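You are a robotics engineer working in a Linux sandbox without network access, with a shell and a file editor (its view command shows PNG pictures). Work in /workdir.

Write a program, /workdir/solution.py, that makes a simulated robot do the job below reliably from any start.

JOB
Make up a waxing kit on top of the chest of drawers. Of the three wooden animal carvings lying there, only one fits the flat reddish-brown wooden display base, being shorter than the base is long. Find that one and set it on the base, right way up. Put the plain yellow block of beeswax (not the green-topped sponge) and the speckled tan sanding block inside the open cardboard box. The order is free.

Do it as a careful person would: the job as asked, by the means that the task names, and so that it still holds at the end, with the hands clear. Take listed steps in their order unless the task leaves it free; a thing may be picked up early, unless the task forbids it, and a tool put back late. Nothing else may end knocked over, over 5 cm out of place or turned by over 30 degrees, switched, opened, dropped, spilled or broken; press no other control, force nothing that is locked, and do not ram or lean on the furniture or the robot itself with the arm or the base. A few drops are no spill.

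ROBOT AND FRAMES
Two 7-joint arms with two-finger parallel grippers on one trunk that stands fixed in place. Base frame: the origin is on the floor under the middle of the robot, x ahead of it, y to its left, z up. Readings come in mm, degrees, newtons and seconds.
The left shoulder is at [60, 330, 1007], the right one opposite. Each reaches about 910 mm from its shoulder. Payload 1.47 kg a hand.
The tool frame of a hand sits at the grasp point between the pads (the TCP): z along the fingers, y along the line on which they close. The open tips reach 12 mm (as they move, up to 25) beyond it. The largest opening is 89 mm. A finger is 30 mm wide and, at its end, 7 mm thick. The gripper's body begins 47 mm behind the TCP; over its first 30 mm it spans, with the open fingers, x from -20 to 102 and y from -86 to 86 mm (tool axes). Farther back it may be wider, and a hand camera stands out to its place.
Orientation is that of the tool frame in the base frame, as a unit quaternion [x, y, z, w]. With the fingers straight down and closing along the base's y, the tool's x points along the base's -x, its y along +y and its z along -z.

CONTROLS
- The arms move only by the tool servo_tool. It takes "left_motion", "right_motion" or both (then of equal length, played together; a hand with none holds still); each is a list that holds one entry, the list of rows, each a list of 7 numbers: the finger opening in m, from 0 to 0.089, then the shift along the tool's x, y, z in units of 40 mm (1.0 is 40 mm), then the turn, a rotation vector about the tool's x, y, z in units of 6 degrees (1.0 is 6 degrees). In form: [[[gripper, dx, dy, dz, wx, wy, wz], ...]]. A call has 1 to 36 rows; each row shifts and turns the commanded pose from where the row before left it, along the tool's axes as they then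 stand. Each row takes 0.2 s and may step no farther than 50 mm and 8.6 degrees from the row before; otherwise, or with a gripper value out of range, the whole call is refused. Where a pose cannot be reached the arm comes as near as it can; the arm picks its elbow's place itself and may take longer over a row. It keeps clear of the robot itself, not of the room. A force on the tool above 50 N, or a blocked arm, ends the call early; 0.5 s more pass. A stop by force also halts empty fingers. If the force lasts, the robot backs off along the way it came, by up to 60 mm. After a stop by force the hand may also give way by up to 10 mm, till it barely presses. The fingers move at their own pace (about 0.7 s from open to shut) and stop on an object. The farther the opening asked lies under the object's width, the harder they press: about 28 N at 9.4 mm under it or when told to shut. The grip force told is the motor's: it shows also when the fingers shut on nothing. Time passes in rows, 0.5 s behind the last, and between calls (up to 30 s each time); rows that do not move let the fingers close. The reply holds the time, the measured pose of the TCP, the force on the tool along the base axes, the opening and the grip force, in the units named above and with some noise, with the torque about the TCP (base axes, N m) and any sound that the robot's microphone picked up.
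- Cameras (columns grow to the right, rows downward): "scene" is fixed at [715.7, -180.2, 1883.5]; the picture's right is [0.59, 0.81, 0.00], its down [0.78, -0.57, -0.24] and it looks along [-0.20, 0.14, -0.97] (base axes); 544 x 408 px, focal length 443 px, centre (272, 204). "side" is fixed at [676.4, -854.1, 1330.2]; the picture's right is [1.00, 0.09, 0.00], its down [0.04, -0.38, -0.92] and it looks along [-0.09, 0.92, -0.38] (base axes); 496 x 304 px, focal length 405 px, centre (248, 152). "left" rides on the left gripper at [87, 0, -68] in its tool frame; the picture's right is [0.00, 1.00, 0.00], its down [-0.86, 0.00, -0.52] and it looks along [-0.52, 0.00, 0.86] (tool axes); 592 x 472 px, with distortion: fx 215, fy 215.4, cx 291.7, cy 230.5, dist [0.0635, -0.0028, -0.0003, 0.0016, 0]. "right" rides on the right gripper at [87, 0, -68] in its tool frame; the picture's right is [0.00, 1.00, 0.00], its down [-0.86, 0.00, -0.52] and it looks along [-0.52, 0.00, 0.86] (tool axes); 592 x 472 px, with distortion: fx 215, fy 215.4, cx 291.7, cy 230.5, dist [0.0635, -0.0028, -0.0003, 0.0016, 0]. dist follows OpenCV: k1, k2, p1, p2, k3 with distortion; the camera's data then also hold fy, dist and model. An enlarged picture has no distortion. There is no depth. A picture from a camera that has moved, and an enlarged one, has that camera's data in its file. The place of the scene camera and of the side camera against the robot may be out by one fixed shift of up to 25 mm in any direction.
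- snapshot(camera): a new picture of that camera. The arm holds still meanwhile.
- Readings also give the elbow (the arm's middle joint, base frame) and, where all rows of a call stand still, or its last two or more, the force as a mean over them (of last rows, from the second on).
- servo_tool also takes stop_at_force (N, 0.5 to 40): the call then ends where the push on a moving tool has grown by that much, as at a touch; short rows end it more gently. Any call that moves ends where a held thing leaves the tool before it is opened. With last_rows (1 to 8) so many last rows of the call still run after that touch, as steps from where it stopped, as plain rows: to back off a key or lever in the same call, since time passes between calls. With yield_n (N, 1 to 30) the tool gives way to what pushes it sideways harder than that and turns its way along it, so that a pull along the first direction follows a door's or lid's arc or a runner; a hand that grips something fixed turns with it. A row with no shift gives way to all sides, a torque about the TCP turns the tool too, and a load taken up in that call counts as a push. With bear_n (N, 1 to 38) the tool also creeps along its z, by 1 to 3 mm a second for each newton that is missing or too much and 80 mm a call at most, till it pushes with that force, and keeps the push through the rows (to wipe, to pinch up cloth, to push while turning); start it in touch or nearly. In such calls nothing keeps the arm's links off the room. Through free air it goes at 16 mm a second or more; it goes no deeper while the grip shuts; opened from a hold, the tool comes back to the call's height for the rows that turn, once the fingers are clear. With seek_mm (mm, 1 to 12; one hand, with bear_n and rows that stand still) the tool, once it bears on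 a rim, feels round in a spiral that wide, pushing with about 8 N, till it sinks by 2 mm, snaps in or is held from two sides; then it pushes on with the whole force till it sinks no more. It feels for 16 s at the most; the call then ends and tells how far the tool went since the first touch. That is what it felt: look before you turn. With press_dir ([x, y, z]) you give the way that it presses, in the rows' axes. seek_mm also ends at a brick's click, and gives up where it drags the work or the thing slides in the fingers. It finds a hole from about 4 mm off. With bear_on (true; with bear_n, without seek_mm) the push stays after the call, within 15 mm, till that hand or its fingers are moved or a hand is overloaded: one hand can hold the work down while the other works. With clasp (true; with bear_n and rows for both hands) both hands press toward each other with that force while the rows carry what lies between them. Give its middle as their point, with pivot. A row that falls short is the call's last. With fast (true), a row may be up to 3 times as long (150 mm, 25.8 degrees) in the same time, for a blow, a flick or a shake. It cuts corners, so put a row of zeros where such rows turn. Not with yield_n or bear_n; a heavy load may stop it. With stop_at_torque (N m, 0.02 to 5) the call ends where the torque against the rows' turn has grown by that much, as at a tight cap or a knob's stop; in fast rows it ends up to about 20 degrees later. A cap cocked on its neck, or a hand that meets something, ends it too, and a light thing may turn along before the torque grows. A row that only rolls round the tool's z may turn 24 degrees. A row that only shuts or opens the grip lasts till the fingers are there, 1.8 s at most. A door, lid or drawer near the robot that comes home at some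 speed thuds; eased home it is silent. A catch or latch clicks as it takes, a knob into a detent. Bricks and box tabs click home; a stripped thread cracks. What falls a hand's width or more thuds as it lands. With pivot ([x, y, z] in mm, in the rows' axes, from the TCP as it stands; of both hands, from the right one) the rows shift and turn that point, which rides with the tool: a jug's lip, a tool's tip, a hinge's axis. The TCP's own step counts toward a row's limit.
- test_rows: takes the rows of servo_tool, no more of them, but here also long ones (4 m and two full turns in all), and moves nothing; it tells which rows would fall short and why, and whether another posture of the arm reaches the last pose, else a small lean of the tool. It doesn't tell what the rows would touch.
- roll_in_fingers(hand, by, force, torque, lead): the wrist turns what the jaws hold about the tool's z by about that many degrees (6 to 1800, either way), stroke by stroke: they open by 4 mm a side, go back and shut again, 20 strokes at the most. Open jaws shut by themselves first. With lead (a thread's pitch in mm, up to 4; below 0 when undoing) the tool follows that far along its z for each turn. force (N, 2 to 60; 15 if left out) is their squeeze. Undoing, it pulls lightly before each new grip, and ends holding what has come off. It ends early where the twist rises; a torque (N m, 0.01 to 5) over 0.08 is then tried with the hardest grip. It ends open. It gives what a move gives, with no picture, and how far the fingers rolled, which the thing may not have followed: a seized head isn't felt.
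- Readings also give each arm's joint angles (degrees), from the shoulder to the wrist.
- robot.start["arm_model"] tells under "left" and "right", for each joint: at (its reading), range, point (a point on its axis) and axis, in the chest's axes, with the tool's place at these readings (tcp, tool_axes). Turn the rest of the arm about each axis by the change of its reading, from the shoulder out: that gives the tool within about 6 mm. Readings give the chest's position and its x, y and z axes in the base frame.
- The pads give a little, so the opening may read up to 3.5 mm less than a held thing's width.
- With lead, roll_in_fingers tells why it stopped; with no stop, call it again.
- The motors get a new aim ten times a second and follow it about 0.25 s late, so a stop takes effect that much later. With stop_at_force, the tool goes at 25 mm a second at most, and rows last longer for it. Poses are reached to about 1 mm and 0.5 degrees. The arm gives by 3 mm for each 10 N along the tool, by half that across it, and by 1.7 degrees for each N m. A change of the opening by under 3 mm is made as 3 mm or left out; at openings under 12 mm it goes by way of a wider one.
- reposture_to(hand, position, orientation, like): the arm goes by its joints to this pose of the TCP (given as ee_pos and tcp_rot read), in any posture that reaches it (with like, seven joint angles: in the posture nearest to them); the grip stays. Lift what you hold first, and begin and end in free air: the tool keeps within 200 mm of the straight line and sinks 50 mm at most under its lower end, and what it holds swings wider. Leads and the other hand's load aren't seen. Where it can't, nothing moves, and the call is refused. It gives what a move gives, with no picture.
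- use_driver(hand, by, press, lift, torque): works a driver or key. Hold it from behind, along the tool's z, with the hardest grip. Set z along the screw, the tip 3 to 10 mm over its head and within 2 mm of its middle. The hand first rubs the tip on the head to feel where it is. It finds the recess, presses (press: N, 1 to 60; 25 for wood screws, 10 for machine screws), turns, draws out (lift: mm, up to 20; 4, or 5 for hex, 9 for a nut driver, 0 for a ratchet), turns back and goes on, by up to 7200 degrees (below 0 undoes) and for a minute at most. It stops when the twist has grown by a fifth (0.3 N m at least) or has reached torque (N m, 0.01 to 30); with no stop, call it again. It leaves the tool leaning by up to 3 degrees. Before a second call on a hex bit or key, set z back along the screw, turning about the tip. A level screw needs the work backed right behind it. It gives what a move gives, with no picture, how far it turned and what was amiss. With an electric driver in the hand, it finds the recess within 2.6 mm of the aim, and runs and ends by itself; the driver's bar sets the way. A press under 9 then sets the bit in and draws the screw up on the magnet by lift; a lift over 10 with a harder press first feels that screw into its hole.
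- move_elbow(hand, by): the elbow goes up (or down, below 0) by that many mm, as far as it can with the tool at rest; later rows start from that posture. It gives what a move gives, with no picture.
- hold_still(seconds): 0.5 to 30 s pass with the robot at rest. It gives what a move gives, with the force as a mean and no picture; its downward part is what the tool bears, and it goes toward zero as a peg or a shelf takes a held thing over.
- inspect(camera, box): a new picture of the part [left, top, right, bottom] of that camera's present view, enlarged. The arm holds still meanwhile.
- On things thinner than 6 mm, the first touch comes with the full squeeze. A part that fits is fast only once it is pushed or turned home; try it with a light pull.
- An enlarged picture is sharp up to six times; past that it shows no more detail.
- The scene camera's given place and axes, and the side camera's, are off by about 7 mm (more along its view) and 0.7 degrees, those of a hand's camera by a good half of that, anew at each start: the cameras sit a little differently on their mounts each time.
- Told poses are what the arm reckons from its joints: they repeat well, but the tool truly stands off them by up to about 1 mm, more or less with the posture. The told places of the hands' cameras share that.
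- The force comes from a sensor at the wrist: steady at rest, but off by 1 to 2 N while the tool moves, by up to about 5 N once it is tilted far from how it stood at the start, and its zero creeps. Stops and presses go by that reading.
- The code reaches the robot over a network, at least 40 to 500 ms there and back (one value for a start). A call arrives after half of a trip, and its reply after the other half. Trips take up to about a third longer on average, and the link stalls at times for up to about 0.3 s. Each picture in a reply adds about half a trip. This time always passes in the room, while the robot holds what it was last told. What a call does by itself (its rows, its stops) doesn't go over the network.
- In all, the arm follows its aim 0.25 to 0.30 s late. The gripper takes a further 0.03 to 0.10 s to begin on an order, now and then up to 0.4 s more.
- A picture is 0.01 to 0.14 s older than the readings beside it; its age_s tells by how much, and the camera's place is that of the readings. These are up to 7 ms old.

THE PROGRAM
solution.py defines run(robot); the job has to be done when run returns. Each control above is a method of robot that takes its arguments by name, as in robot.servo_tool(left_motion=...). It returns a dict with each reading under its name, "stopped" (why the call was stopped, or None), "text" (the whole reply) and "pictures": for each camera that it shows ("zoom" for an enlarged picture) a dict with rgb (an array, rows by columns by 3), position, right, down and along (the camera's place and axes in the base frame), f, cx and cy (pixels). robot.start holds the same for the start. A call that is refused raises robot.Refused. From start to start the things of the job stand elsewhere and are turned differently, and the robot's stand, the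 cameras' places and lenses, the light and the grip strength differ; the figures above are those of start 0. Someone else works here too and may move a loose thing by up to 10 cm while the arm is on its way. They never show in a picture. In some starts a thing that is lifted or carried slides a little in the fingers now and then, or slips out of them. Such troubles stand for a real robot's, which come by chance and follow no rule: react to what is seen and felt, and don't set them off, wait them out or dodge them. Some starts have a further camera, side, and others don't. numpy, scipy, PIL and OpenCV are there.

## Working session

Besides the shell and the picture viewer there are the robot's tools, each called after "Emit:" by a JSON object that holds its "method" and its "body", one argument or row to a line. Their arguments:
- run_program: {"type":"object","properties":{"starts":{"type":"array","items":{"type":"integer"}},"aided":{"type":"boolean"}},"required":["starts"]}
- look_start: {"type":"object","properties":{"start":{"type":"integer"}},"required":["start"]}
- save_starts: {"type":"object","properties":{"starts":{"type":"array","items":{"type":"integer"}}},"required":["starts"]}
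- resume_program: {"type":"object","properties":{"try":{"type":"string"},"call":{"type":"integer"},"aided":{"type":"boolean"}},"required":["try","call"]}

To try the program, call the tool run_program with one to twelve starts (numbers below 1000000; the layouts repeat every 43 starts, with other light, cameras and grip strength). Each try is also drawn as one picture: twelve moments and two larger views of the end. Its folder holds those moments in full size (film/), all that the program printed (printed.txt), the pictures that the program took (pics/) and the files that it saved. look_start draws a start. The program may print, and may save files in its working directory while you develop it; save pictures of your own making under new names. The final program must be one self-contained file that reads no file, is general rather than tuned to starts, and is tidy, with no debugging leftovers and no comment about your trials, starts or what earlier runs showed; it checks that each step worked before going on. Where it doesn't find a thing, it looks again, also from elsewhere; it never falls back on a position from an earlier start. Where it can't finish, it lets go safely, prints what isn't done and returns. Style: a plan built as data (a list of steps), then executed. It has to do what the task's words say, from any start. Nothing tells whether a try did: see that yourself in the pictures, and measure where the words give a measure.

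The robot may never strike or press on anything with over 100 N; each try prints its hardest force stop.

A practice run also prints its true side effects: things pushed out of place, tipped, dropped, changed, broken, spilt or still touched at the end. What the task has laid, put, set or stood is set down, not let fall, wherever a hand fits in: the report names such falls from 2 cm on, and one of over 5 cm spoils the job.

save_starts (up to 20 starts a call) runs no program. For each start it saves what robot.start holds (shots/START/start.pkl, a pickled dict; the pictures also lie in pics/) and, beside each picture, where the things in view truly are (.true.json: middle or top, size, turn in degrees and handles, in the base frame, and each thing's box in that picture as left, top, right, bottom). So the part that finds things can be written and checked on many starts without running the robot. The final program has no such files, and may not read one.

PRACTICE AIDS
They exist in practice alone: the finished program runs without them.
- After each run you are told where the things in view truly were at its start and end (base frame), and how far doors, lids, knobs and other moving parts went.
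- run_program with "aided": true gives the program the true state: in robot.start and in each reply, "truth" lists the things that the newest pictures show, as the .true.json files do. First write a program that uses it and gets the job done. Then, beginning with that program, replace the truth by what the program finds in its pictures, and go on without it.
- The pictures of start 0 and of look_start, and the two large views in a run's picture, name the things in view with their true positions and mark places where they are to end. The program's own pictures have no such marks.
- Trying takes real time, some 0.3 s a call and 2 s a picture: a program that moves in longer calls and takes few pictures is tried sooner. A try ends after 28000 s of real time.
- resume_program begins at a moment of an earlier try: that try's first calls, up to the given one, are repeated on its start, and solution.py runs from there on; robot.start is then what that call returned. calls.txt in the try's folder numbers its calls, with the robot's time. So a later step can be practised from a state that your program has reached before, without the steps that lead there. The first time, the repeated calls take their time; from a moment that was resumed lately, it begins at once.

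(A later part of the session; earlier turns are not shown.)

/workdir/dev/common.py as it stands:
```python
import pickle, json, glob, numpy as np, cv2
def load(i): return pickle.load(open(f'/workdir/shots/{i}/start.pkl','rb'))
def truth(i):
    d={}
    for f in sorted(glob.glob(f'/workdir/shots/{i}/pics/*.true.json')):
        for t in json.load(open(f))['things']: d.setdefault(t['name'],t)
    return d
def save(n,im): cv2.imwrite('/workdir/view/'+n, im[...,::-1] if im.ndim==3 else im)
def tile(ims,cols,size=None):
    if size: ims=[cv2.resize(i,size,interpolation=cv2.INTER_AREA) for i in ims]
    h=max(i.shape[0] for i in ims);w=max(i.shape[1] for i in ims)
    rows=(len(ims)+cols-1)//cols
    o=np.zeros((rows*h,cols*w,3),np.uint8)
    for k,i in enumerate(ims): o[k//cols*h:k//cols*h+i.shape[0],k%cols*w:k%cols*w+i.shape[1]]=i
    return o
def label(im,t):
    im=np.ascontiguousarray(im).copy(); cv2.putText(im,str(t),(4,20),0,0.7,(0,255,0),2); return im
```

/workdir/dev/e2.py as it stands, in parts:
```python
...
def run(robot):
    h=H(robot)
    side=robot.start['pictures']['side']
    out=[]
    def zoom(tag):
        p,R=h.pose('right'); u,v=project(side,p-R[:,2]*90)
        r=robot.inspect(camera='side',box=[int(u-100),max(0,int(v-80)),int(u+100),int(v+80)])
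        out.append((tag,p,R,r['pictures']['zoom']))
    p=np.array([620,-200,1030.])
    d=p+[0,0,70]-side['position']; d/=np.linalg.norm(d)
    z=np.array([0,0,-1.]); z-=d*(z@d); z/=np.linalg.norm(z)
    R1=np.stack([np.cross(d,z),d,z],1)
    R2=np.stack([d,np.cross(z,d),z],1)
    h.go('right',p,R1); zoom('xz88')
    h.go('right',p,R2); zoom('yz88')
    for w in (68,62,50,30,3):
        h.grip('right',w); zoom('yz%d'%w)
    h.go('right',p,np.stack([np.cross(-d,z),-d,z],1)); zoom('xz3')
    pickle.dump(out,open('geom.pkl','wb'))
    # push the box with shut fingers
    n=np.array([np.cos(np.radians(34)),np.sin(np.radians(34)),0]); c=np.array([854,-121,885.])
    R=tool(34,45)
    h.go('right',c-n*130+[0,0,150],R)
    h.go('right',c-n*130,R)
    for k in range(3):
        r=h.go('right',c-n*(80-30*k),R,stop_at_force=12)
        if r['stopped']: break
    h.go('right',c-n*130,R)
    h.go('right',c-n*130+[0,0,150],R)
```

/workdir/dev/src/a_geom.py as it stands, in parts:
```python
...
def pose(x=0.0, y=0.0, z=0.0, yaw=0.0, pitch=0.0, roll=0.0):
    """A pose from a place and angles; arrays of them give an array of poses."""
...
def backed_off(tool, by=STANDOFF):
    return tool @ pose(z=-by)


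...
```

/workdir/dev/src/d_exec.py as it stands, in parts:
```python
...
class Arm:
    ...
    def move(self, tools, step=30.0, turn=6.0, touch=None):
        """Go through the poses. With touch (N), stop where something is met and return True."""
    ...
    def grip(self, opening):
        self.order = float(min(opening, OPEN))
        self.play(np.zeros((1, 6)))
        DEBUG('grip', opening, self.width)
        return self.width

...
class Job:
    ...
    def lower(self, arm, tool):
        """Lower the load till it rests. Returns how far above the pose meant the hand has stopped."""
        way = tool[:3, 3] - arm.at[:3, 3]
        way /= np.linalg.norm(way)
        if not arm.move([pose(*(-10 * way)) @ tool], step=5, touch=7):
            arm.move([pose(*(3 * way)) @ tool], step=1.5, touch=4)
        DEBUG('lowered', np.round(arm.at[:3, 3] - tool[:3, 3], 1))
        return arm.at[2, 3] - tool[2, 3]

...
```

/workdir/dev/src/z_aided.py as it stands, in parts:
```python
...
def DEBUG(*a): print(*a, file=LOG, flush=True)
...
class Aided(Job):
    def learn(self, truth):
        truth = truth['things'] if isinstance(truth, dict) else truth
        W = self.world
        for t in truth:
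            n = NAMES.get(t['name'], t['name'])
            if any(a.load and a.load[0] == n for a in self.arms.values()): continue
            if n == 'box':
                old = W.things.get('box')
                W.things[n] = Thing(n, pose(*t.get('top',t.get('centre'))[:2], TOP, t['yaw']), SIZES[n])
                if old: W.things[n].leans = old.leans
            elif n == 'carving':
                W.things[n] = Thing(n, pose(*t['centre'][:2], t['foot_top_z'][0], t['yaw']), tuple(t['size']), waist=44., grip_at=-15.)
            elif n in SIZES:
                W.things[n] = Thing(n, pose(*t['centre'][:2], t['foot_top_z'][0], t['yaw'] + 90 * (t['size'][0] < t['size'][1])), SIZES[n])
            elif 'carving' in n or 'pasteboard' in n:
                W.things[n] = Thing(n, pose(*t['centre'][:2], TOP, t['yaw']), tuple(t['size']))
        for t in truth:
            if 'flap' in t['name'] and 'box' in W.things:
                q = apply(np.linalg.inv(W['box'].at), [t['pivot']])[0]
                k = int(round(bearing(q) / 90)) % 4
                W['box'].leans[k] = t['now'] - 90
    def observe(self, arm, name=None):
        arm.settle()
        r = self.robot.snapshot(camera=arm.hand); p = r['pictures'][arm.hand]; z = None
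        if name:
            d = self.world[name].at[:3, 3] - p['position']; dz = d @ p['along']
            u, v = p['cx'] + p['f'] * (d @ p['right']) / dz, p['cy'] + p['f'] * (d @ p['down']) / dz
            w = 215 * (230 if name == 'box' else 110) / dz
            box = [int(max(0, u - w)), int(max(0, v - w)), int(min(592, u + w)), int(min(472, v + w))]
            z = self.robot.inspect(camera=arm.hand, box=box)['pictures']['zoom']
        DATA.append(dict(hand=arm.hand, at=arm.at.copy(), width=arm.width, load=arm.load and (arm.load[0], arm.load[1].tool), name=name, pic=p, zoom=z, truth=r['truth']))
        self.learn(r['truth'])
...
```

Emit:
{"method": "run_program", "body": {
  "starts": [0],
  "aided": true
}}

```text
start 0: the program ran to its end; ended at 32 s after 23 calls; force stops 0; side effects: none; picture: runs/009_start0/film.png
truly, at the start (base frame, mm): wooden turtle carving middle [541.0, 139.0, 872.0], turned -35.0 degrees; sanded display base middle [700.0, 126.0, 870.0], turned 31.0 degrees; beeswax block middle [618.0, -212.0, 872.0], turned -72.0 degrees; small mailer box top [854.0, -121.0, 863.0], turned 124.0 degrees; sanding block middle [658.0, -303.0, 875.0], turned 2.0 degrees; dolphin price label middle [572.0, -112.0, 861.0], turned -90.0 degrees; turtle price label middle [572.0, -62.0, 861.0], turned -90.0 degrees; pasteboard of price labels middle [588.0, -87.0, 861.0], turned 0.0 degrees; shark price label middle [604.0, -112.0, 861.0], turned -90.0 degrees; whale price label middle [604.0, -62.0, 861.0], turned -90.0 degrees
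truly, at the end (base frame, mm): wooden turtle carving middle [579.0, 50.0, 872.0], turned -25.0 degrees; sanded display base middle [700.0, 126.0, 870.0], turned 31.0 degrees; beeswax block middle [618.0, -212.0, 872.0], turned -72.0 degrees; small mailer box top [854.0, -121.0, 863.0], turned 124.0 degrees; sanding block middle [658.0, -303.0, 875.0], turned 2.0 degrees; wooden stock whale carving middle [630.0, 303.0, 879.0], turned 0.0 degrees; turtle price label middle [572.0, -62.0, 861.0], turned -90.0 degrees; whale price label middle [604.0, -62.0, 861.0], turned -90.0 degrees; pasteboard of price labels middle [588.0, -87.0, 861.0], turned 0.0 degrees; top chest drawer middle [677.0, 80.0, 730.0], slid to 0.0 (shut 0.0, open 393.0); dolphin price label middle [572.0, -112.0, 861.0], turned -90.0 degrees; shark price label middle [604.0, -112.0, 861.0], turned -90.0 degrees; small mailer box second short flap middle [789.0, -24.0, 968.0], turned to 102.0 degrees (shut 0.0, open 110.0); dish sponge middle [748.0, 423.0, 876.0]; wooden reef shark carving middle [863.0, 283.0, 890.0], turned 0.0 degrees; small mailer box back long flap middle [796.0, -160.0, 973.0], turned to 100.0 degrees (shut 0.0, open 110.0)
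truly, parts that move: small mailer box second short flap turns from 0 (shut) to 110 (open) degrees: 102 at the start, 102 to 102 on the way, 102 at the end; small mailer box back long flap turns from 0 (shut) to 110 (open) degrees: 100 at the start, 100 to 100 on the way, 100 at the end; small mailer box first short flap turns from 0 (shut) to 110 (open) degrees: 98 at the start, 98 to 98 on the way, 98 at the end; small mailer box front long flap turns from 0 (shut) to 110 (open) degrees: 104 at the start, 104 to 104 on the way, 104 at the end; top chest drawer slides from 0 (shut) to 393 (open) mm: 0 at the start, 0 to 0 on the way, 0 at the end
Traceback (most recent call last):
  File "solution.py", line 875, in run
    DEBUG('== step'); step()
                      ~~~~^^
  File "solution.py", line 759, in mount_carving
    arm = self.take('carving', grasp)
  File "solution.py", line 687, in take
    raise Trouble(f'the {WORDS[name]} is not where it was')
<run_path>.Trouble: the carving that fits the base is not where it was
```

```bash
cd /workdir/dev/src; python3 - <<'EOF'
s=open('z_aided.py').read()
s=s.replace("""            DEBUG('== step'); step()
""","""            for k in range(3):
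                DEBUG('== step')
                try: step(); break
                except Trouble as e:
                    print('trouble', e); DEBUG('trouble', e)
                    for a in job.arms.values():
                        if a.load or k == 2: raise
                        if not a.parked:
                            a.grip(a.width + 10); a.move([backed_off(a.at, 40)])
""")
s=s.replace("elif 'carving' in n or 'pasteboard' in n:","elif ('carving' in n or 'pasteboard' in n) and 'size' in t:")
open('z_aided.py','w').write(s)
EOF
cat a_geom.py c_plan.py d_exec.py z_aided.py > /workdir/solution.py
```

```text
(no output)
```

Emit:
{"method": "run_program", "body": {
  "starts": [0],
  "aided": true
}}

```text
start 0: the program ran to its end; ended at 353 s after 233 calls; force stops 0; side effects: none; picture: runs/010_start0/film.png
truly, at the start (base frame, mm): wooden turtle carving middle [541.0, 139.0, 872.0], turned -35.0 degrees; sanded display base middle [700.0, 126.0, 870.0], turned 31.0 degrees; beeswax block middle [618.0, -212.0, 872.0], turned -72.0 degrees; small mailer box top [854.0, -121.0, 863.0], turned 124.0 degrees; sanding block middle [658.0, -303.0, 875.0], turned 2.0 degrees; dolphin price label middle [572.0, -112.0, 861.0], turned -90.0 degrees; turtle price label middle [572.0, -62.0, 861.0], turned -90.0 degrees; pasteboard of price labels middle [588.0, -87.0, 861.0], turned 0.0 degrees; shark price label middle [604.0, -112.0, 861.0], turned -90.0 degrees; whale price label middle [604.0, -62.0, 861.0], turned -90.0 degrees
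truly, at the end (base frame, mm): wooden turtle carving middle [700.0, 126.0, 892.0], turned -59.0 degrees; sanded display base middle [700.0, 126.0, 870.0], turned 31.0 degrees; beeswax block middle [827.0, -76.0, 876.0], turned 76.0 degrees; small mailer box top [853.0, -123.0, 863.0], turned 123.0 degrees; sanding block middle [877.0, -155.0, 879.0], turned 83.0 degrees
truly, parts that move: small mailer box second short flap turns from 0 (shut) to 110 (open) degrees: 102 at the start, 99.9 to 102 on the way, 99.9 at the end; small mailer box back long flap turns from 0 (shut) to 110 (open) degrees: 100 at the start, 100 to 100.1 on the way, 100.1 at the end; small mailer box first short flap turns from 0 (shut) to 110 (open) degrees: 98 at the start, 98 to 98 on the way, 98 at the end; small mailer box front long flap turns from 0 (shut) to 110 (open) degrees: 104 at the start, 104 to 104.1 on the way, 104.1 at the end; top chest drawer slides from 0 (shut) to 393 (open) mm: 0 at the start, 0 to 0 on the way, 0 at the end
trouble the fingers closed to 0 mm on the carving that fits the base
trouble the carving that fits the base slipped out of the fingers
trouble the beeswax slipped out of the fingers
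trouble the sanding block slipped out of the fingers
```

```bash
cd /workdir; cat $(ls -d runs/* | tail -1)/debug.txt | cut -c1-260
```

```text
swing left [ 330.  300. 1230.] [0.6 0.3] None
swing right [ 330. -300. 1230.] [0.3 0.2] None
swing left [ 600.  220. 1200.] [0.8 0.1] None
swing left [ 330.  301. 1229.] [0.9 0.4] None
swing right [ 600. -220. 1200.] [0.4 0.2] None
== step
swing right [ 330. -301. 1230.] [0.9 0.4] None
swing left [ 657.  140. 1085.] [0.2 0.4] None
swing left [ 499.  156. 1084.] [0.7 0.2] None
move left [507. 163. 945.] [0.4 0.3] 60.1 None
move left [513. 160. 932.] [1.1 0.3] 60.1 None
move left [528. 147. 891.] [1.2 0.5] 60.1 None
grip 0 0.0
trouble the fingers closed to 0 mm on the carving that fits the base
grip 10.0 10.1
move left [513. 157. 926.] [0.8 0. ] 10.1 None
== step
move left [ 513.  158. 1086.] [0.7 0.1] 10.1 None
swing left [ 657.  140. 1085.] [0.3 0.4] None
grip 88.8 88.4
swing left [ 532.   94. 1085.] [1.  0.2] None
move left [534.  92. 945.] [0.7 0.1] 59.6 None
move left [539.  91. 932.] [1.  0.1] 59.6 None
move left [556.  81. 890.] [0.6 0.1] 59.6 None
grip 0 45.1
move left [542.  89. 926.] [20.9  0.1] 6.3 stopped in row 5 (left hand): the held thing left the tool; the commanded pose is now the measured one
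trouble the carving that fits the base slipped out of the fingers
grip 16.3 16.0
move left [526.  97. 962.] [1.2 0. ] 16.0 None
== step
move left [ 526.   98. 1085.] [0.7 0. ] 16.0 None
swing left [ 658.  140. 1086.] [1.1 0.3] None
grip 88.8 88.8
swing left [ 532.   90. 1086.] [0.6 0.3] None
move left [540.  95. 945.] [1.2 0.1] 60.1 None
move left [546.  92. 932.] [0.9 0.2] 60.1 None
move left [559.  79. 891.] [1.2 0.4] 60.1 None
grip 0 45.1
move left [540.  95. 945.] [0.7 0. ] 45.1 None
move left [678. 163. 966.] [1.1 0.4] 45.1 None
move left [679. 162. 965.] [0.8 0.1] 45.1 None
move left [689. 143. 919.] [1.4 0.3] 45.1 None
move left [692. 140. 912.] [3.8 0.2] 45.1 stopped in row 9 (left hand): the force on the tool changed by as much as was asked; the commanded pose now lies on the row's line, as far along as the tool got
lowered [-0.1 -0.1  0.9]
grip 57.1 57.1
move left [678. 161. 965.] [0.9 0. ] 57.1 None
move left [ 678.  162. 1086.] [0.7 0. ] 57.1 None
swing left [ 657.  140. 1085.] [0.5 0.3] None
grip 88.8 88.4
== step
swing left [ 330.  300. 1230.] [0.5 0.3] None
swing right [ 811. -132. 1084.] [1.4 0.3] None
loading [710. -73.] 97 13 ('wax', array([ 769., -360.]))
swing right [ 573. -221. 1085.] [0.8 0.3] None
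move right [ 611. -192.  948.] [0.5 0.6] 68.0 None
move right [ 613. -195.  934.] [0.8 0.3] 68.0 None
move right [ 616. -207.  889.] [1.  0.3] 68.0 None
grip 0 50.0
move right [ 612. -196.  933.] [14.2  0.2] 0.0 stopped in row 5 (right hand): the held thing left the tool; the commanded pose is now the measured one
trouble the beeswax slipped out of the fingers
grip 10.0 10.1
move right [ 608. -186.  972.] [0.5 0. ] 10.1 None
== step
move right [ 608. -186. 1085.] [0.8 0.2] 10.1 None
swing right [ 810. -132. 1085.] [0.6 0.4] None
grip 88.8 88.4
loading [710. -73.] 97 13 ('wax', array([ 769., -360.]))
swing right [ 572. -217. 1085.] [0.8 0.2] None
move right [ 610. -188.  948.] [0.6 0.2] 67.6 None
move right [ 612. -191.  934.] [1.1 0.6] 67.6 None
move right [ 614. -204.  889.] [1.6 0.2] 67.6 None
grip 0 50.0
move right [ 609. -188.  947.] [0.4 0.2] 50.0 None
move right [ 750. -354.  948.] [0.9 0.3] 50.0 None
move right [ 761. -357.  900.] [0.4 0.3] 50.0 None
move right [ 765. -358.  889.] [2.6 0.1] 50.0 None
lowered [ 0.8  0.6 -0.4]
grip 62 62.4
move right [ 749. -353.  945.] [0.7 0. ] 62.4 None
move right [ 750. -354. 1085.] [1.1 0.2] 62.4 None
swing right [ 725. -358. 1085.] [0.3 0.2] None
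grip 88.8 88.8
loading [710. -73.] 97 13 None
move right [ 737.  -43. 1031.] [0.5 0.3] 31.5 None
move right [ 747.  -40. 1021.] [0.6 0.3] 31.5 None
move right [776. -27. 988.] [1.5 0.2] 31.5 None
grip 0 3.1
move right [684.  45. 989.] [1.6 0.3] 3.1 None
grip 27.1 26.9
move right [ 641.   50. 1030.] [0.8 0.1] 26.9 None
move right [ 641.   49. 1084.] [0.8 0.1] 26.9 None
swing right [ 668.  -88. 1086.] [1.  0.3] None
grip 88.8 88.8
== step
swing right [ 612. -306. 1085.] [1.  0.2] None
move right [ 658. -302.  955.] [1.1 0.3] 79.6 None
move right [ 662. -303.  941.] [0.8 0.2] 79.6 None
move right [ 672. -303.  895.] [1.9 0.4] 79.6 None
grip 0 61.9
move right [ 656. -303.  954.] [0.2 0.1] 30.9 stopped in row 6 (right hand): the held thing left the tool; the commanded pose is now the measured one
trouble the sanding block slipped out of the fingers
grip 40.9 40.3
move right [ 646. -304.  992.] [0.8 0.2] 40.3 None
== step
move right [ 646. -304. 1085.] [0.4 0. ] 40.3 None
swing right [ 613. -305. 1085.] [0.1 0.1] None
grip 88.8 88.8
move right [ 674. -317.  955.] [0.5 0.3] 80.0 None
move right [ 678. -317.  940.] [0.5 0.3] 80.0 None
move right [ 689. -314.  897.] [0.7 0.3] 80.0 None
grip 0 61.9
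move right [ 674. -318.  955.] [0.6 0.2] 61.9 None
move right [ 718.  -83. 1064.] [2.  0.2] 61.9 None
move right [719. -85. 996.] [0.8 0.5] 61.9 None
move right [ 724. -102.  947.] [0.8 0.3] 61.9 None
move right [ 724. -101.  915.] [5.4 0.6] 61.9 stopped in row 8 (right hand): the force on the tool changed by as much as was asked; the commanded pose now lies on the row's line, as far along as the tool got
lowered [ 0.5  0.8 15.3]
grip 69.0 68.9
move right [718. -85. 996.] [0.9 0.3] 68.9 None
move right [ 719.  -85. 1084.] [1.5 0.5] 68.9 None
swing right [ 669.  -90. 1085.] [0.5 0.3] None
grip 88.8 88.8
== step
swing right [ 725. -358. 1085.] [0.6 0.3] None
move right [ 757. -356.  950.] [0.4 0.3] 68.0 None
move right [ 761. -358.  936.] [0.4 0.5] 68.0 None
move right [ 777. -362.  893.] [1.2 0.3] 68.0 None
grip 0 50.0
move right [ 757. -355.  950.] [0.9 0.1] 50.0 None
move right [ 710.  -24. 1060.] [1.4 0.2] 50.0 None
move right [711. -24. 991.] [0.8 0.3] 50.0 None
move right [712. -12. 941.] [1.1 0.3] 50.0 None
move right [713. -12. 906.] [0.5 0.4] 50.0 None
move right [713. -13. 897.] [3.3 0.3] 50.0 None
lowered [-0.  -0.4  0.2]
grip 57.0 57.1
move right [710. -24. 991.] [0.8 0.2] 57.1 None
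move right [ 711.  -24. 1085.] [1.  0.6] 57.1 None
swing right [ 670.  -91. 1085.] [0.4 0.2] None
grip 88.8 88.4
== step
move right [ 643.   47. 1032.] [0.3 0.1] 31.9 None
move right [ 654.   46. 1020.] [0.5 0.1] 31.9 None
move right [686.  44. 990.] [1.  0.1] 31.9 None
grip 0 3.1
move right [777. -28. 989.] [0.6 0.4] 3.1 None
grip 27.1 26.9
move right [ 737.  -44. 1032.] [0.7 0.4] 26.9 None
move right [ 737.  -44. 1085.] [0.3 0.2] 26.9 None
swing right [ 809. -133. 1085.] [0.6 0.2] None
grip 88.8 88.8
swing right [ 330. -300. 1230.] [0.5 0.3] None
```

```bash
cd /workdir/dev; python3 -c "
from common import *
d=pickle.load(open('/workdir/runs/010_start0/data.pkl','rb'))['data']
for i,e in enumerate(d): print(i,e['hand'],e['name'],e.get('load') and e['load'][0],[ (t['name'][:5],t.get('centre',t.get('top')),t.get('yaw'),t.get('tilt')) for t in e['truth'] if t['name'] in('small mailer box','sanding block','beeswax block')] if 23<i<32 else '',end=';' if not 23<i<32 else '\n')
save('g.png',tile([d[i]['pic']['rgb'] for i in (1,2,10,11,26,27,30,31,32)],3,(592,472)))
"; grep -n "" /workdir/runs/010_start0/calls.txt | sed -n 160,176p | cut -c1-200
```

```text
0 scene None None ;1 left None None ;2 right None None ;3 left base None ;4 left carving None ;5 left carving None ;6 left base None ;7 left carving None ;8 left carving None ;9 left base None ;10 left carving None ;11 left carving None ;12 left base carving ;13 left base None ;14 right box None ;15 right wax None ;16 right wax None ;17 right box None ;18 right wax None ;19 right wax None ;20 right wax None ;21 right box None ;22 right box None ;23 right sand None ;24 right sand None [('beesw', [769.0, -360.0, 872.0], -18.0, 0), ('small', [711.0, -74.0, 863.0], 97.0, None), ('sandi', [658.0, -303.0, 875.0], 2.0, 0), ('small',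 [711.0, -74.0, 897.0], 97.0, 0)]
25 right sand None [('beesw', [769.0, -360.0, 872.0], -18.0, 0), ('small', [711.0, -74.0, 863.0], 97.0, None), ('sandi', [675.0, -317.0, 875.0], 14.0, 0), ('small', [711.0, -74.0, 897.0], 97.0, 0)]
26 right sand None [('beesw', [769.0, -360.0, 872.0], -18.0, 0), ('small', [711.0, -74.0, 863.0], 97.0, None), ('sandi', [675.0, -317.0, 875.0], 14.0, 0), ('small', [711.0, -74.0, 897.0], 97.0, 0)]
27 right box sand [('beesw', [770.0, -360.0, 872.0], -18.0, 0), ('small', [711.0, -74.0, 863.0], 97.0, None), ('sandi', [717.0, -97.0, 1038.0], 72.0, 10), ('small', [711.0, -74.0, 897.0], 97.0, 0)]
28 right box None [('beesw', [770.0, -360.0, 872.0], -18.0, 0), ('small', [712.0, -74.0, 863.0], 97.0, None), ('sandi', [719.0, -112.0, 879.0], 56.0, 0), ('small', [712.0, -74.0, 897.0], 97.0, 0)]
29 right wax None [('beesw', [770.0, -360.0, 872.0], -18.0, 0), ('small', [712.0, -74.0, 863.0], 97.0, None), ('sandi', [719.0, -112.0, 879.0], 56.0, 0), ('small', [712.0, -74.0, 897.0], 97.0, 0)]
30 right wax None [('beesw', [770.0, -360.0, 872.0], -18.0, 0), ('small', [712.0, -74.0, 863.0], 97.0, None), ('sandi', [719.0, -112.0, 879.0], 56.0, 0), ('small', [712.0, -74.0, 897.0], 97.0, 0)]
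31 right box wax [('beesw', [706.0, -30.0, 1040.0], 50.0, 0), ('small', [712.0, -74.0, 863.0], 97.0, None), ('sandi', [719.0, -112.0, 879.0], 56.0, 0), ('small', [712.0, -74.0, 897.0], 97.0, 0)]
32 right box None ;33 right box None ;34 right box None ;160:160 236.6 s servo_tool
161:161 238.2 s reposture_to
162:162 239.6 s servo_tool
163:163 240.8 s hold_still
164:164 241.0 s snapshot
165:165 241.3 s inspect
166:166 244.4 s servo_tool
167:167 245.7 s hold_still
168:168 245.9 s snapshot
169:169 246.3 s inspect
170:170 247.3 s servo_tool
171:171 250.5 s servo_tool
172:172 252.4 s servo_tool
173:173 254.2 s servo_tool
174:174 257.9 s servo_tool
175:175 259.2 s hold_still
176:176 259.4 s snapshot
```

View /workdir/view/g.png

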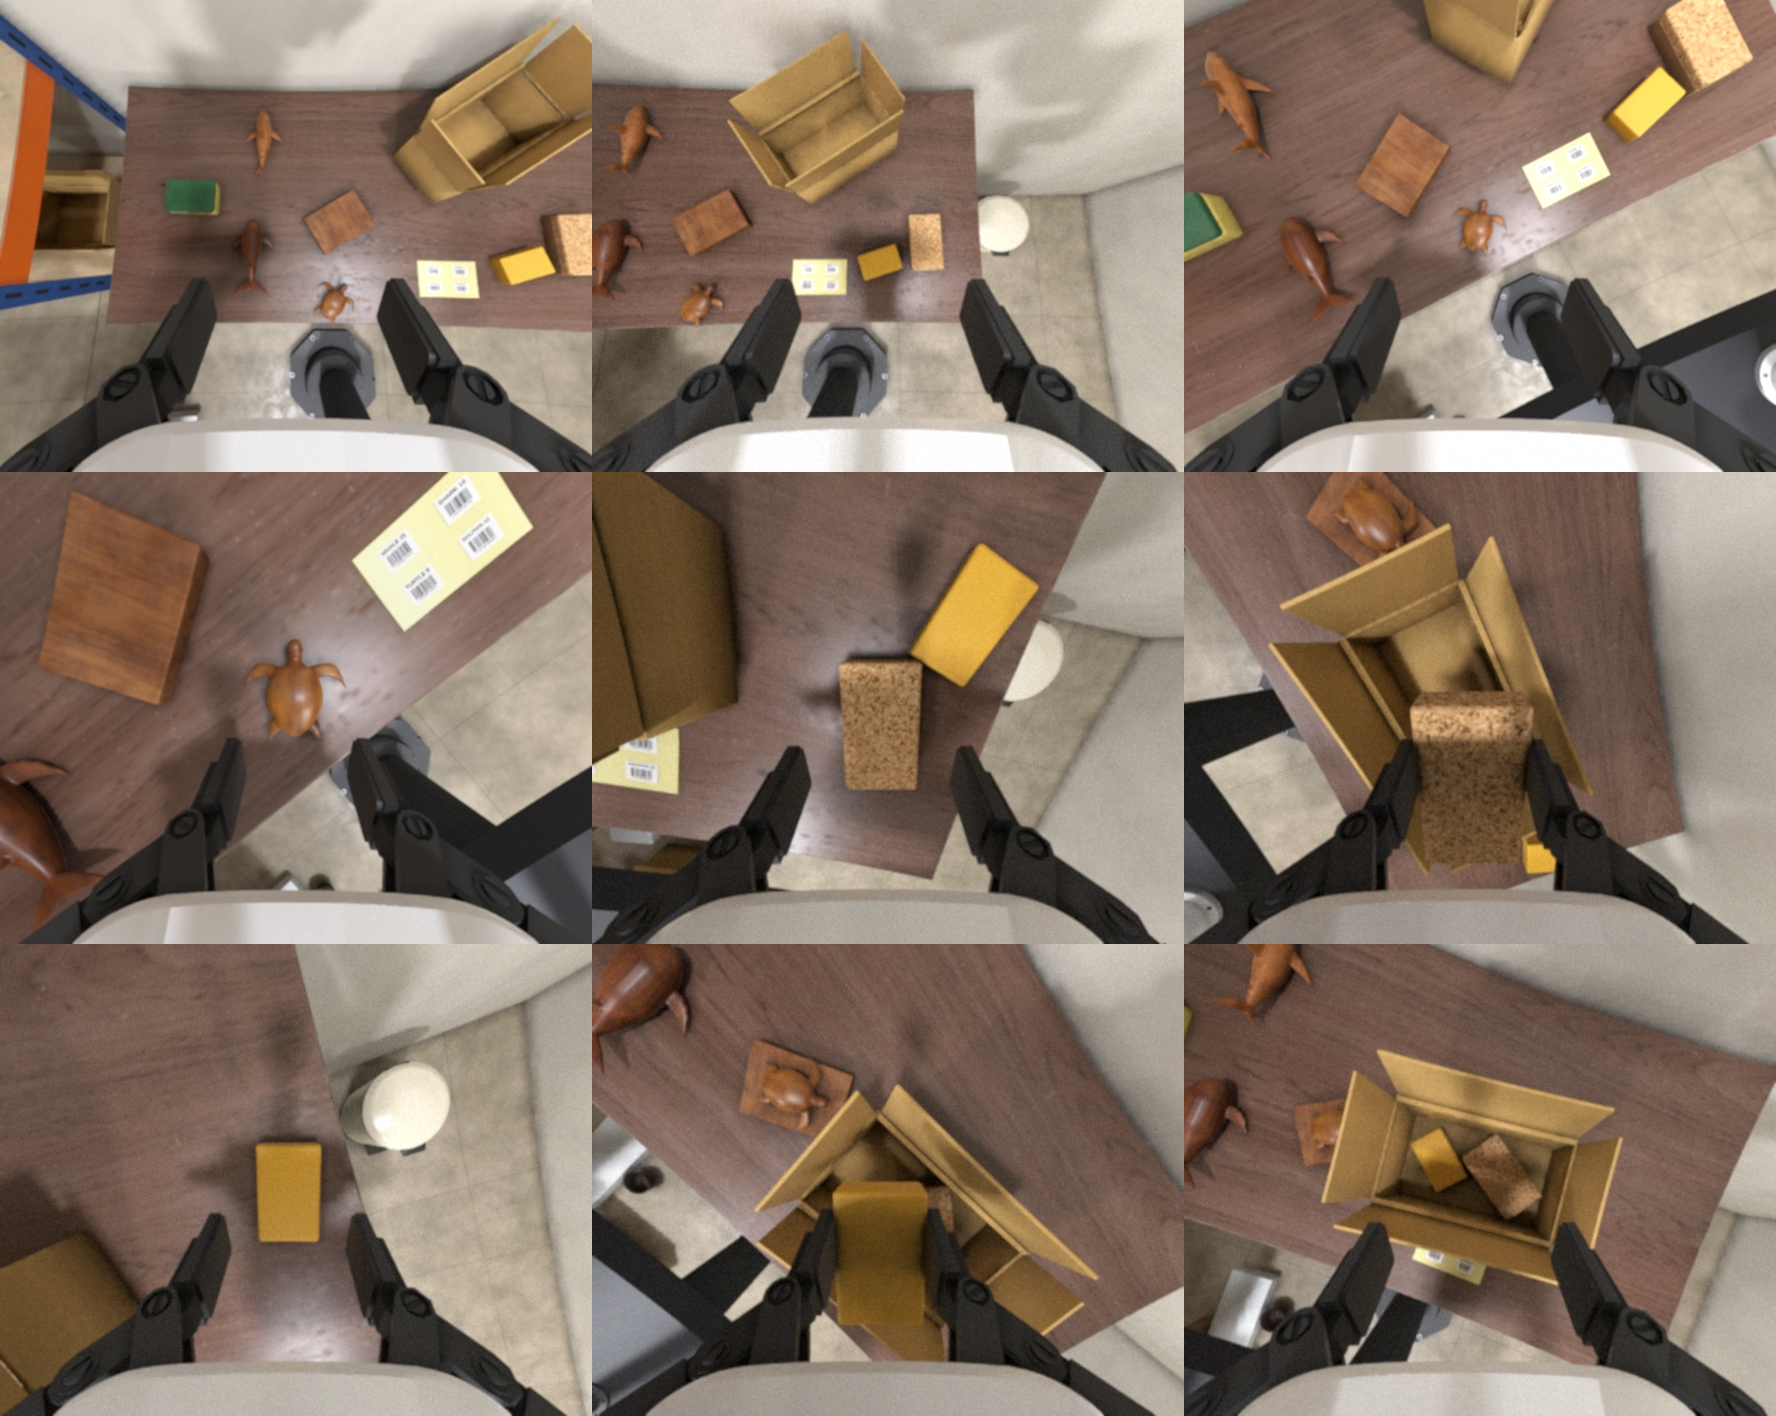

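```bash
cd /workdir/dev/src; python3 - <<'EOF'
s=open('z_aided.py').read()
s=s.replace("        if name:\n            d =","        if False:\n            d =")
open('z_aided.py','w').write(s)
s=open('d_exec.py').read()
s=s.replace("""        if not arm.move([pose(*(-10 * way)) @ tool], step=5, touch=7):
            arm.move([pose(*(3 * way)) @ tool], step=1.5, touch=4)
""","""        arm.move([pose(*(-10 * way)) @ tool], step=5, touch=6)
        arm.move([pose(*(3 * way)) @ tool], step=1.5, touch=5)
""")
open('d_exec.py','w').write(s)
EOF
cat a_geom.py c_plan.py d_exec.py z_aided.py > /workdir/solution.py
```

```text
(no output)
```

Emit:
{"method": "run_program", "body": {
  "starts": [1,6,9,20,31,47],
  "aided": true
}}

```text
start 1: the program ran to its end; ended at 227 s after 118 calls; force stops 0; side effects: mailer was pushed out of place; mailer front was changed; wax is still touched; picture: runs/011_start1/film.png
truly, at the start (base frame, mm): wooden turtle carving middle [575.0, 112.0, 872.0], turned 178.0 degrees; sanded display base middle [761.0, 145.0, 870.0], turned 33.0 degrees; beeswax block middle [541.0, -374.0, 872.0], turned 106.0 degrees; small mailer box top [832.0, -142.0, 863.0], turned -27.0 degrees; sanding block middle [762.0, -335.0, 875.0], turned 106.0 degrees; turtle price label middle [572.0, -48.0, 861.0], turned -90.0 degrees; whale price label middle [604.0, -48.0, 861.0], turned -90.0 degrees; pasteboard of price labels middle [588.0, -73.0, 861.0], turned 0.0 degrees; dolphin price label middle [572.0, -98.0, 861.0], turned -90.0 degrees; shark price label middle [604.0, -98.0, 861.0], turned -90.0 degrees; small mailer box first short flap middle [730.0, -90.0, 969.0], turned to 98.0 degrees (shut 0.0, open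 110.0)
truly, at the end (base frame, mm): wooden turtle carving middle [760.0, 145.0, 892.0], turned 123.0 degrees; sanded display base middle [761.0, 145.0, 870.0], turned 34.0 degrees; beeswax block middle [756.0, -223.0, 1002.0], turned 11.0 degrees; small mailer box top [761.0, -190.0, 863.0], turned -36.0 degrees; sanding block middle [729.0, -165.0, 879.0], turned 3.0 degrees; small mailer box front long flap middle [714.0, -254.0, 970.0], turned to 117.3 degrees (shut 0.0, open 110.0); small mailer box back long flap middle [802.0, -132.0, 973.0], turned to 100.4 degrees (shut 0.0, open 110.0); small mailer box second short flap middle [855.0, -258.0, 968.0], turned to 102.0 degrees (shut 0.0, open 110.0); small mailer box first short flap middle [668.0, -123.0, 969.0], turned to 98.1 degrees (shut 0.0, open 110.0); small mailer box middle [761.0, -190.0, 897.0], turned -36.0 degrees; shark price label middle [604.0, -98.0, 861.0], turned -90.0 degrees; dolphin price label middle [572.0, -98.0, 861.0], turned -90.0 degrees; pasteboard of price labels middle [588.0, -73.0, 861.0], turned 0.0 degrees; whale price label middle [604.0, -48.0, 861.0], turned -90.0 degrees; turtle price label middle [572.0, -48.0, 861.0], turned -90.0 degrees; top chest drawer middle [677.0, 80.0, 730.0], slid to 0.0 (shut 0.0, open 393.0)
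truly, parts that move: small mailer box first short flap turns from 0 (shut) to 110 (open) degrees: 98 at the start, 98 to 98.2 on the way, 98.1 at the end; small mailer box front long flap turns from 0 (shut) to 110 (open) degrees: 104 at the start, 104 to 117.3 on the way, 117.3 at the end; small mailer box back long flap turns from 0 (shut) to 110 (open) degrees: 100 at the start, 100 to 100.4 on the way, 100.4 at the end; small mailer box second short flap turns from 0 (shut) to 110 (open) degrees: 102 at the start, 102 to 102 on the way, 102 at the end; top chest drawer slides from 0 (shut) to 393 (open) mm: 0 at the start, 0 to 0 on the way, 0 at the end; second chest drawer slides from 0 (shut) to 393 (open) mm: 0 at the start, 0 to 0 on the way, 0 at the end
trouble the right arm fell short by 58 mm and 25 degrees
box_near, lambda: job.pack('sand'), lambda: job.pack('wax'), job.return_box):
                                                                                         ~~~~~~~~^^^^^^^
  File "solution.py", line 802, in pack
    arm.move([within_reach(hand, pose(z=70) @ tools[0]), tools[0]], step=12, turn=4)
    ~~~~~~~~^^^^^^^^^^^^^^^^^^^^^^^^^^^^^^^^^^^^^^^^^^^^^^^^^^^^^^^^^^^^^^^^^^^^^^^^
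  File "solution.py", line 588, in move
    raise Trouble(f'the {self.hand} arm fell short by {distance:.0f} mm and {angle:.0f} degrees')
<run_path>.Trouble: the right arm fell short by 58 mm and 25 degrees

start 6: the program ran to its end; ended at 102 s after 51 calls; force stops 0; side effects: none; picture: runs/011_start6/film.png
truly, at the start (base frame, mm): wooden turtle carving middle [596.0, 137.0, 872.0], turned -127.0 degrees; sanded display base middle [812.0, 108.0, 870.0], turned 53.0 degrees; beeswax block middle [832.0, -294.0, 872.0], turned -81.0 degrees; small mailer box top [827.0, -81.0, 863.0], turned -157.0 degrees; sanding block middle [719.0, -286.0, 875.0], turned 32.0 degrees
truly, at the end (base frame, mm): wooden turtle carving middle [812.0, 108.0, 892.0], turned 143.0 degrees; sanded display base middle [812.0, 108.0, 870.0], turned 53.0 degrees; beeswax block middle [832.0, -294.0, 872.0], turned -81.0 degrees; small mailer box top [827.0, -81.0, 863.0], turned -157.0 degrees; sanding block middle [719.0, -286.0, 875.0], turned 32.0 degrees; small mailer box second short flap middle [720.0, -127.0, 968.0], turned to 102.0 degrees (shut 0.0, open 110.0); small mailer box front long flap middle [799.0, -14.0, 973.0], turned to 104.0 degrees (shut 0.0, open 110.0); small mailer box back long flap middle [855.0, -146.0, 973.0], turned to 100.0 degrees (shut 0.0, open 110.0); small mailer box first short flap middle [932.0, -36.0, 969.0], turned to 98.0 degrees (shut 0.0, open 110.0); small mailer box middle [827.0, -81.0, 897.0], turned -157.0 degrees; whale price label middle [654.0, -75.0, 861.0], turned -90.0 degrees; shark price label middle [654.0, -125.0, 861.0], turned -90.0 degrees; pasteboard of price labels middle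 [638.0, -100.0, 861.0], turned 0.0 degrees; turtle price label middle [622.0, -75.0, 861.0], turned -90.0 degrees; dolphin price label middle [622.0, -125.0, 861.0], turned -90.0 degrees; top chest drawer middle [727.0, 80.0, 730.0], slid to 0.0 (shut 0.0, open 393.0)
truly, parts that move: small mailer box front long flap turns from 0 (shut) to 110 (open) degrees: 104 at the start, 104 to 104 on the way, 104 at the end; small mailer box second short flap turns from 0 (shut) to 110 (open) degrees: 102 at the start, 102 to 102 on the way, 102 at the end; small mailer box back long flap turns from 0 (shut) to 110 (open) degrees: 100 at the start, 100 to 100 on the way, 100 at the end; small mailer box first short flap turns from 0 (shut) to 110 (open) degrees: 98 at the start, 98 to 98 on the way, 98 at the end; top chest drawer slides from 0 (shut) to 393 (open) mm: 0 at the start, 0 to 0 on the way, 0 at the end
trouble the box cannot be brought within reach
trouble the box cannot be brought within reach
trouble the box cannot be brought within reach
Traceback (most recent call last):
  File "solution.py", line 877, in run
    try: step(); break
         ~~~~^^
  File "solution.py", line 771, in draw_box_near
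    way, shifting = world.loading()
                    ~~~~~~~~~~~~~^^
  File "solution.py", line 521, in loading
    raise Trouble('the box cannot be brought within reach')
<run_path>.Trouble: the box cannot be brought within reach

start 9: the program ran to its end; ended at 94 s after 64 calls; force stops 0; side effects: none; picture: runs/011_start9/film.png
truly, at the start (base frame, mm): wooden turtle carving middle [637.0, 81.0, 872.0], turned -148.0 degrees; sanded display base middle [793.0, 81.0, 870.0], turned 125.0 degrees; beeswax block middle [814.0, -304.0, 872.0], turned 99.0 degrees; small mailer box top [849.0, -124.0, 863.0], turned -78.0 degrees; sanding block middle [651.0, -365.0, 875.0], turned 180.0 degrees; dolphin price label middle [622.0, -148.0, 861.0], turned -90.0 degrees
truly, at the end (base frame, mm): wooden turtle carving middle [795.0, 81.0, 892.0], turned -157.0 degrees; sanded display base middle [793.0, 81.0, 870.0], turned 125.0 degrees; beeswax block middle [814.0, -304.0, 872.0], turned 99.0 degrees; small mailer box top [849.0, -124.0, 863.0], turned -78.0 degrees; sanding block middle [651.0, -365.0, 875.0], turned 180.0 degrees; small mailer box front long flap middle [778.0, -139.0, 973.0], turned to 104.0 degrees (shut 0.0, open 110.0); small mailer box back long flap middle [918.0, -110.0, 973.0], turned to 100.0 degrees (shut 0.0, open 110.0); small mailer box second short flap middle [872.0, -238.0, 968.0], turned to 102.0 degrees (shut 0.0, open 110.0); small mailer box first short flap middle [826.0, -12.0, 969.0], turned to 98.0 degrees (shut 0.0, open 110.0); small mailer box middle [849.0, -124.0, 897.0], turned -78.0 degrees; shark price label middle [654.0, -148.0, 861.0], turned -90.0 degrees; whale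 price label middle [654.0, -98.0, 861.0], turned -90.0 degrees; pasteboard of price labels middle [638.0, -123.0, 861.0], turned 0.0 degrees; dolphin price label middle [622.0, -148.0, 861.0], turned -90.0 degrees; turtle price label middle [622.0, -98.0, 861.0], turned -90.0 degrees; top chest drawer middle [727.0, 30.0, 730.0], slid to 0.0 (shut 0.0, open 393.0)
truly, parts that move: small mailer box first short flap turns from 0 (shut) to 110 (open) degrees: 98 at the start, 98 to 98 on the way, 98 at the end; small mailer box front long flap turns from 0 (shut) to 110 (open) degrees: 104 at the start, 104 to 104 on the way, 104 at the end; small mailer box second short flap turns from 0 (shut) to 110 (open) degrees: 102 at the start, 102 to 102 on the way, 102 at the end; small mailer box back long flap turns from 0 (shut) to 110 (open) degrees: 100 at the start, 100 to 100 on the way, 100 at the end; top chest drawer slides from 0 (shut) to 393 (open) mm: 0 at the start, 0 to 0 on the way, 0 at the end
trouble the carving that fits the base is not where it was
trouble the box cannot be brought within reach
trouble the box cannot be brought within reach
trouble the box cannot be brought within reach
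Traceback (most recent call last):
  File "solution.py", line 877, in run
    try: step(); break
         ~~~~^^
  File "solution.py", line 771, in draw_box_near
    way, shifting = world.loading()
                    ~~~~~~~~~~~~~^^
  File "solution.py", line 521, in loading
    raise Trouble('the box cannot be brought within reach')
<run_path>.Trouble: the box cannot be brought within reach

start 20: the program ran to its end; ended at 171 s after 103 calls; force stops 0; side effects: mailer was pushed out of place; sander is still touched; picture: runs/011_start20/film.png
truly, at the start (base frame, mm): wooden turtle carving middle [556.0, 154.0, 872.0], turned 74.0 degrees; sanded display base middle [750.0, 152.0, 870.0], turned 10.0 degrees; beeswax block middle [633.0, -218.0, 872.0], turned -147.0 degrees; small mailer box top [834.0, -91.0, 863.0], turned 132.0 degrees; sanding block middle [741.0, -323.0, 875.0], turned -167.0 degrees; dolphin price label middle [572.0, -118.0, 861.0], turned -90.0 degrees; turtle price label middle [572.0, -68.0, 861.0], turned -90.0 degrees; pasteboard of price labels middle [588.0, -93.0, 861.0], turned 0.0 degrees; shark price label middle [604.0, -118.0, 861.0], turned -90.0 degrees
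truly, at the end (base frame, mm): wooden turtle carving middle [751.0, 151.0, 892.0], turned -80.0 degrees; sanded display base middle [750.0, 152.0, 870.0], turned 10.0 degrees; beeswax block middle [604.0, -319.0, 872.0], turned -45.0 degrees; small mailer box top [715.0, -79.0, 863.0], turned 96.0 degrees; sanding block middle [721.0, -103.0, 1017.0], turned 71.0 degrees; small mailer box back long flap middle [644.0, -87.0, 973.0], turned to 100.0 degrees (shut 0.0, open 110.0); small mailer box first short flap middle [727.0, -193.0, 969.0], turned to 98.0 degrees (shut 0.0, open 110.0); small mailer box front long flap middle [787.0, -72.0, 973.0], turned to 104.0 degrees (shut 0.0, open 110.0); small mailer box middle [715.0, -79.0, 897.0], turned 96.0 degrees; small mailer box second short flap middle [702.0, 37.0, 968.0], turned to 101.8 degrees (shut 0.0, open 110.0); shark price label middle [604.0, -118.0, 861.0], turned -90.0 degrees; whale price label middle [604.0, -68.0, 861.0], turned -90.0 degrees; pasteboard of price labels middle [588.0, -93.0, 861.0], turned 0.0 degrees; dolphin price label middle [572.0, -118.0, 861.0], turned -90.0 degrees; turtle price label middle [572.0, -68.0, 861.0], turned -90.0 degrees; top chest drawer middle [677.0, 130.0, 730.0], slid to 0.0 (shut 0.0, open 393.0)
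truly, parts that move: small mailer box second short flap turns from 0 (shut) to 110 (open) degrees: 102 at the start, 101.8 to 102 on the way, 101.8 at the end; small mailer box back long flap turns from 0 (shut) to 110 (open) degrees: 100 at the start, 100 to 100 on the way, 100 at the end; small mailer box first short flap turns from 0 (shut) to 110 (open) degrees: 98 at the start, 98 to 98 on the way, 98 at the end; small mailer box front long flap turns from 0 (shut) to 110 (open) degrees: 104 at the start, 104 to 104 on the way, 104 at the end; top chest drawer slides from 0 (shut) to 393 (open) mm: 0 at the start, 0 to 0 on the way, 0 at the end; second chest drawer slides from 0 (shut) to 393 (open) mm: 0 at the start, 0 to 0 on the way, 0 at the end
trouble the fingers met something on the way to the sanding block
trouble the right arm fell short by 42 mm and 14 degrees
.mount_carving, job.draw_box_near, lambda: job.pack('sand'), lambda: job.pack('wax'), job.return_box):
                                                               ~~~~~~~~^^^^^^^^
  File "solution.py", line 802, in pack
    arm.move([within_reach(hand, pose(z=70) @ tools[0]), tools[0]], step=12, turn=4)
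    ~~~~~~~~^^^^^^^^^^^^^^^^^^^^^^^^^^^^^^^^^^^^^^^^^^^^^^^^^^^^^^^^^^^^^^^^^^^^^^^^
  File "solution.py", line 588, in move
    raise Trouble(f'the {self.hand} arm fell short by {distance:.0f} mm and {angle:.0f} degrees')
<run_path>.Trouble: the right arm fell short by 42 mm and 14 degrees

start 31: the program ran to its end; ended at 147 s after 89 calls; force stops 0; side effects: mailer was pushed out of place; mailer front was changed; mailer right was changed; sander is still touched; picture: runs/011_start31/film.png
truly, at the start (base frame, mm): wooden turtle carving middle [563.0, -7.0, 872.0], turned -57.0 degrees; sanded display base middle [730.0, 47.0, 870.0], turned 0.0 degrees; beeswax block middle [611.0, -291.0, 872.0], turned 157.0 degrees; small mailer box top [823.0, -189.0, 863.0], turned -137.0 degrees; sanding block middle [689.0, -416.0, 875.0], turned 91.0 degrees; turtle price label middle [572.0, -168.0, 861.0], turned -90.0 degrees; wooden stock whale carving middle [630.0, 197.0, 879.0], turned 0.0 degrees; dolphin price label middle [572.0, -218.0, 861.0], turned -90.0 degrees; whale price label middle [604.0, -168.0, 861.0], turned -90.0 degrees; pasteboard of price labels middle [588.0, -193.0, 861.0], turned 0.0 degrees
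truly, at the end (base frame, mm): wooden turtle carving middle [730.0, 46.0, 892.0], turned -90.0 degrees; sanded display base middle [730.0, 47.0, 870.0], turned 0.0 degrees; beeswax block middle [567.0, -327.0, 872.0], turned 159.0 degrees; small mailer box top [810.0, -118.0, 863.0], turned -118.0 degrees; sanding block middle [716.0, -181.0, 989.0], turned 36.0 degrees; small mailer box second short flap middle [746.0, -240.0, 952.0], turned to 151.8 degrees (shut 0.0, open 110.0); small mailer box front long flap middle [775.0, -99.0, 960.0], turned to 35.3 degrees (shut 0.0, open 110.0); whale price label middle [604.0, -168.0, 861.0], turned -90.0 degrees; shark price label middle [604.0, -218.0, 861.0], turned -90.0 degrees; small mailer box back long flap middle [873.0, -150.0, 973.0], turned to 100.0 degrees (shut 0.0, open 110.0); small mailer box middle [810.0, -118.0, 897.0], turned -118.0 degrees; pasteboard of price labels middle [588.0, -193.0, 861.0], turned 0.0 degrees; turtle price label middle [572.0, -168.0, 861.0], turned -90.0 degrees; dolphin price label middle [572.0, -218.0, 861.0], turned -90.0 degrees; small mailer box first short flap middle [863.0, -16.0, 969.0], turned to 98.0 degrees (shut 0.0, open 110.0); top chest drawer middle [677.0, 30.0, 730.0], slid to 0.0 (shut 0.0, open 393.0)
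truly, parts that move: small mailer box second short flap turns from 0 (shut) to 110 (open) degrees: 102 at the start, 101.6 to 151.8 on the way, 151.8 at the end; small mailer box front long flap turns from 0 (shut) to 110 (open) degrees: 104 at the start, 35.3 to 104 on the way, 35.3 at the end; small mailer box back long flap turns from 0 (shut) to 110 (open) degrees: 100 at the start, 100 to 100 on the way, 100 at the end; small mailer box first short flap turns from 0 (shut) to 110 (open) degrees: 98 at the start, 98 to 98 on the way, 98 at the end; top chest drawer slides from 0 (shut) to 393 (open) mm: 0 at the start, 0 to 0 on the way, 0 at the end; second chest drawer slides from 0 (shut) to 393 (open) mm: 0 at the start, 0 to 0 on the way, 0 at the end
trouble the fingers met something on the way to the beeswax
trouble the right arm fell short by 29 mm and 10 degrees
.mount_carving, job.draw_box_near, lambda: job.pack('sand'), lambda: job.pack('wax'), job.return_box):
                                                               ~~~~~~~~^^^^^^^^
  File "solution.py", line 802, in pack
    arm.move([within_reach(hand, pose(z=70) @ tools[0]), tools[0]], step=12, turn=4)
    ~~~~~~~~^^^^^^^^^^^^^^^^^^^^^^^^^^^^^^^^^^^^^^^^^^^^^^^^^^^^^^^^^^^^^^^^^^^^^^^^
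  File "solution.py", line 588, in move
    raise Trouble(f'the {self.hand} arm fell short by {distance:.0f} mm and {angle:.0f} degrees')
<run_path>.Trouble: the right arm fell short by 29 mm and 10 degrees

start 47: the program ran to its end; ended at 241 s after 141 calls; force stops 0; side effects: none; picture: runs/011_start47/film.png
truly, at the start (base frame, mm): wooden turtle carving middle [581.0, 87.0, 872.0], turned -82.0 degrees; sanded display base middle [792.0, 205.0, 870.0], turned -22.0 degrees; beeswax block middle [689.0, 19.0, 872.0], turned 84.0 degrees; small mailer box top [793.0, -184.0, 863.0], turned -79.0 degrees; sanding block middle [564.0, -337.0, 875.0], turned -63.0 degrees; dolphin price label middle [572.0, -64.0, 861.0], turned -90.0 degrees; turtle price label middle [572.0, -14.0, 861.0], turned -90.0 degrees; pasteboard of price labels middle [588.0, -39.0, 861.0], turned 0.0 degrees; shark price label middle [604.0, -64.0, 861.0], turned -90.0 degrees; small mailer box front long flap middle [722.0, -198.0, 973.0], turned to 104.0 degrees (shut 0.0, open 110.0); whale price label middle [604.0, -14.0, 861.0], turned -90.0 degrees
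truly, at the end (base frame, mm): wooden turtle carving middle [793.0, 207.0, 892.0], turned -124.0 degrees; sanded display base middle [792.0, 205.0, 870.0], turned -22.0 degrees; beeswax block middle [808.0, -240.0, 876.0], turned -32.0 degrees; small mailer box top [793.0, -185.0, 863.0], turned -79.0 degrees; sanding block middle [786.0, -145.0, 879.0], turned -39.0 degrees
truly, parts that move: small mailer box front long flap turns from 0 (shut) to 110 (open) degrees: 104 at the start, 104 to 104.1 on the way, 104.1 at the end; small mailer box first short flap turns from 0 (shut) to 110 (open) degrees: 98 at the start, 98 to 98 on the way, 98 at the end; small mailer box second short flap turns from 0 (shut) to 110 (open) degrees: 102 at the start, 102 to 102.3 on the way, 102.2 at the end; small mailer box back long flap turns from 0 (shut) to 110 (open) degrees: 100 at the start, 100 to 100 on the way, 100 at the end; top chest drawer slides from 0 (shut) to 393 (open) mm: 0 at the start, 0 to 0 on the way, 0 at the end; second chest drawer slides from 0 (shut) to 393 (open) mm: 0 at the start, 0 to 0 on the way, 0 at the end
trouble the carving that fits the base slipped out of the fingers
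```

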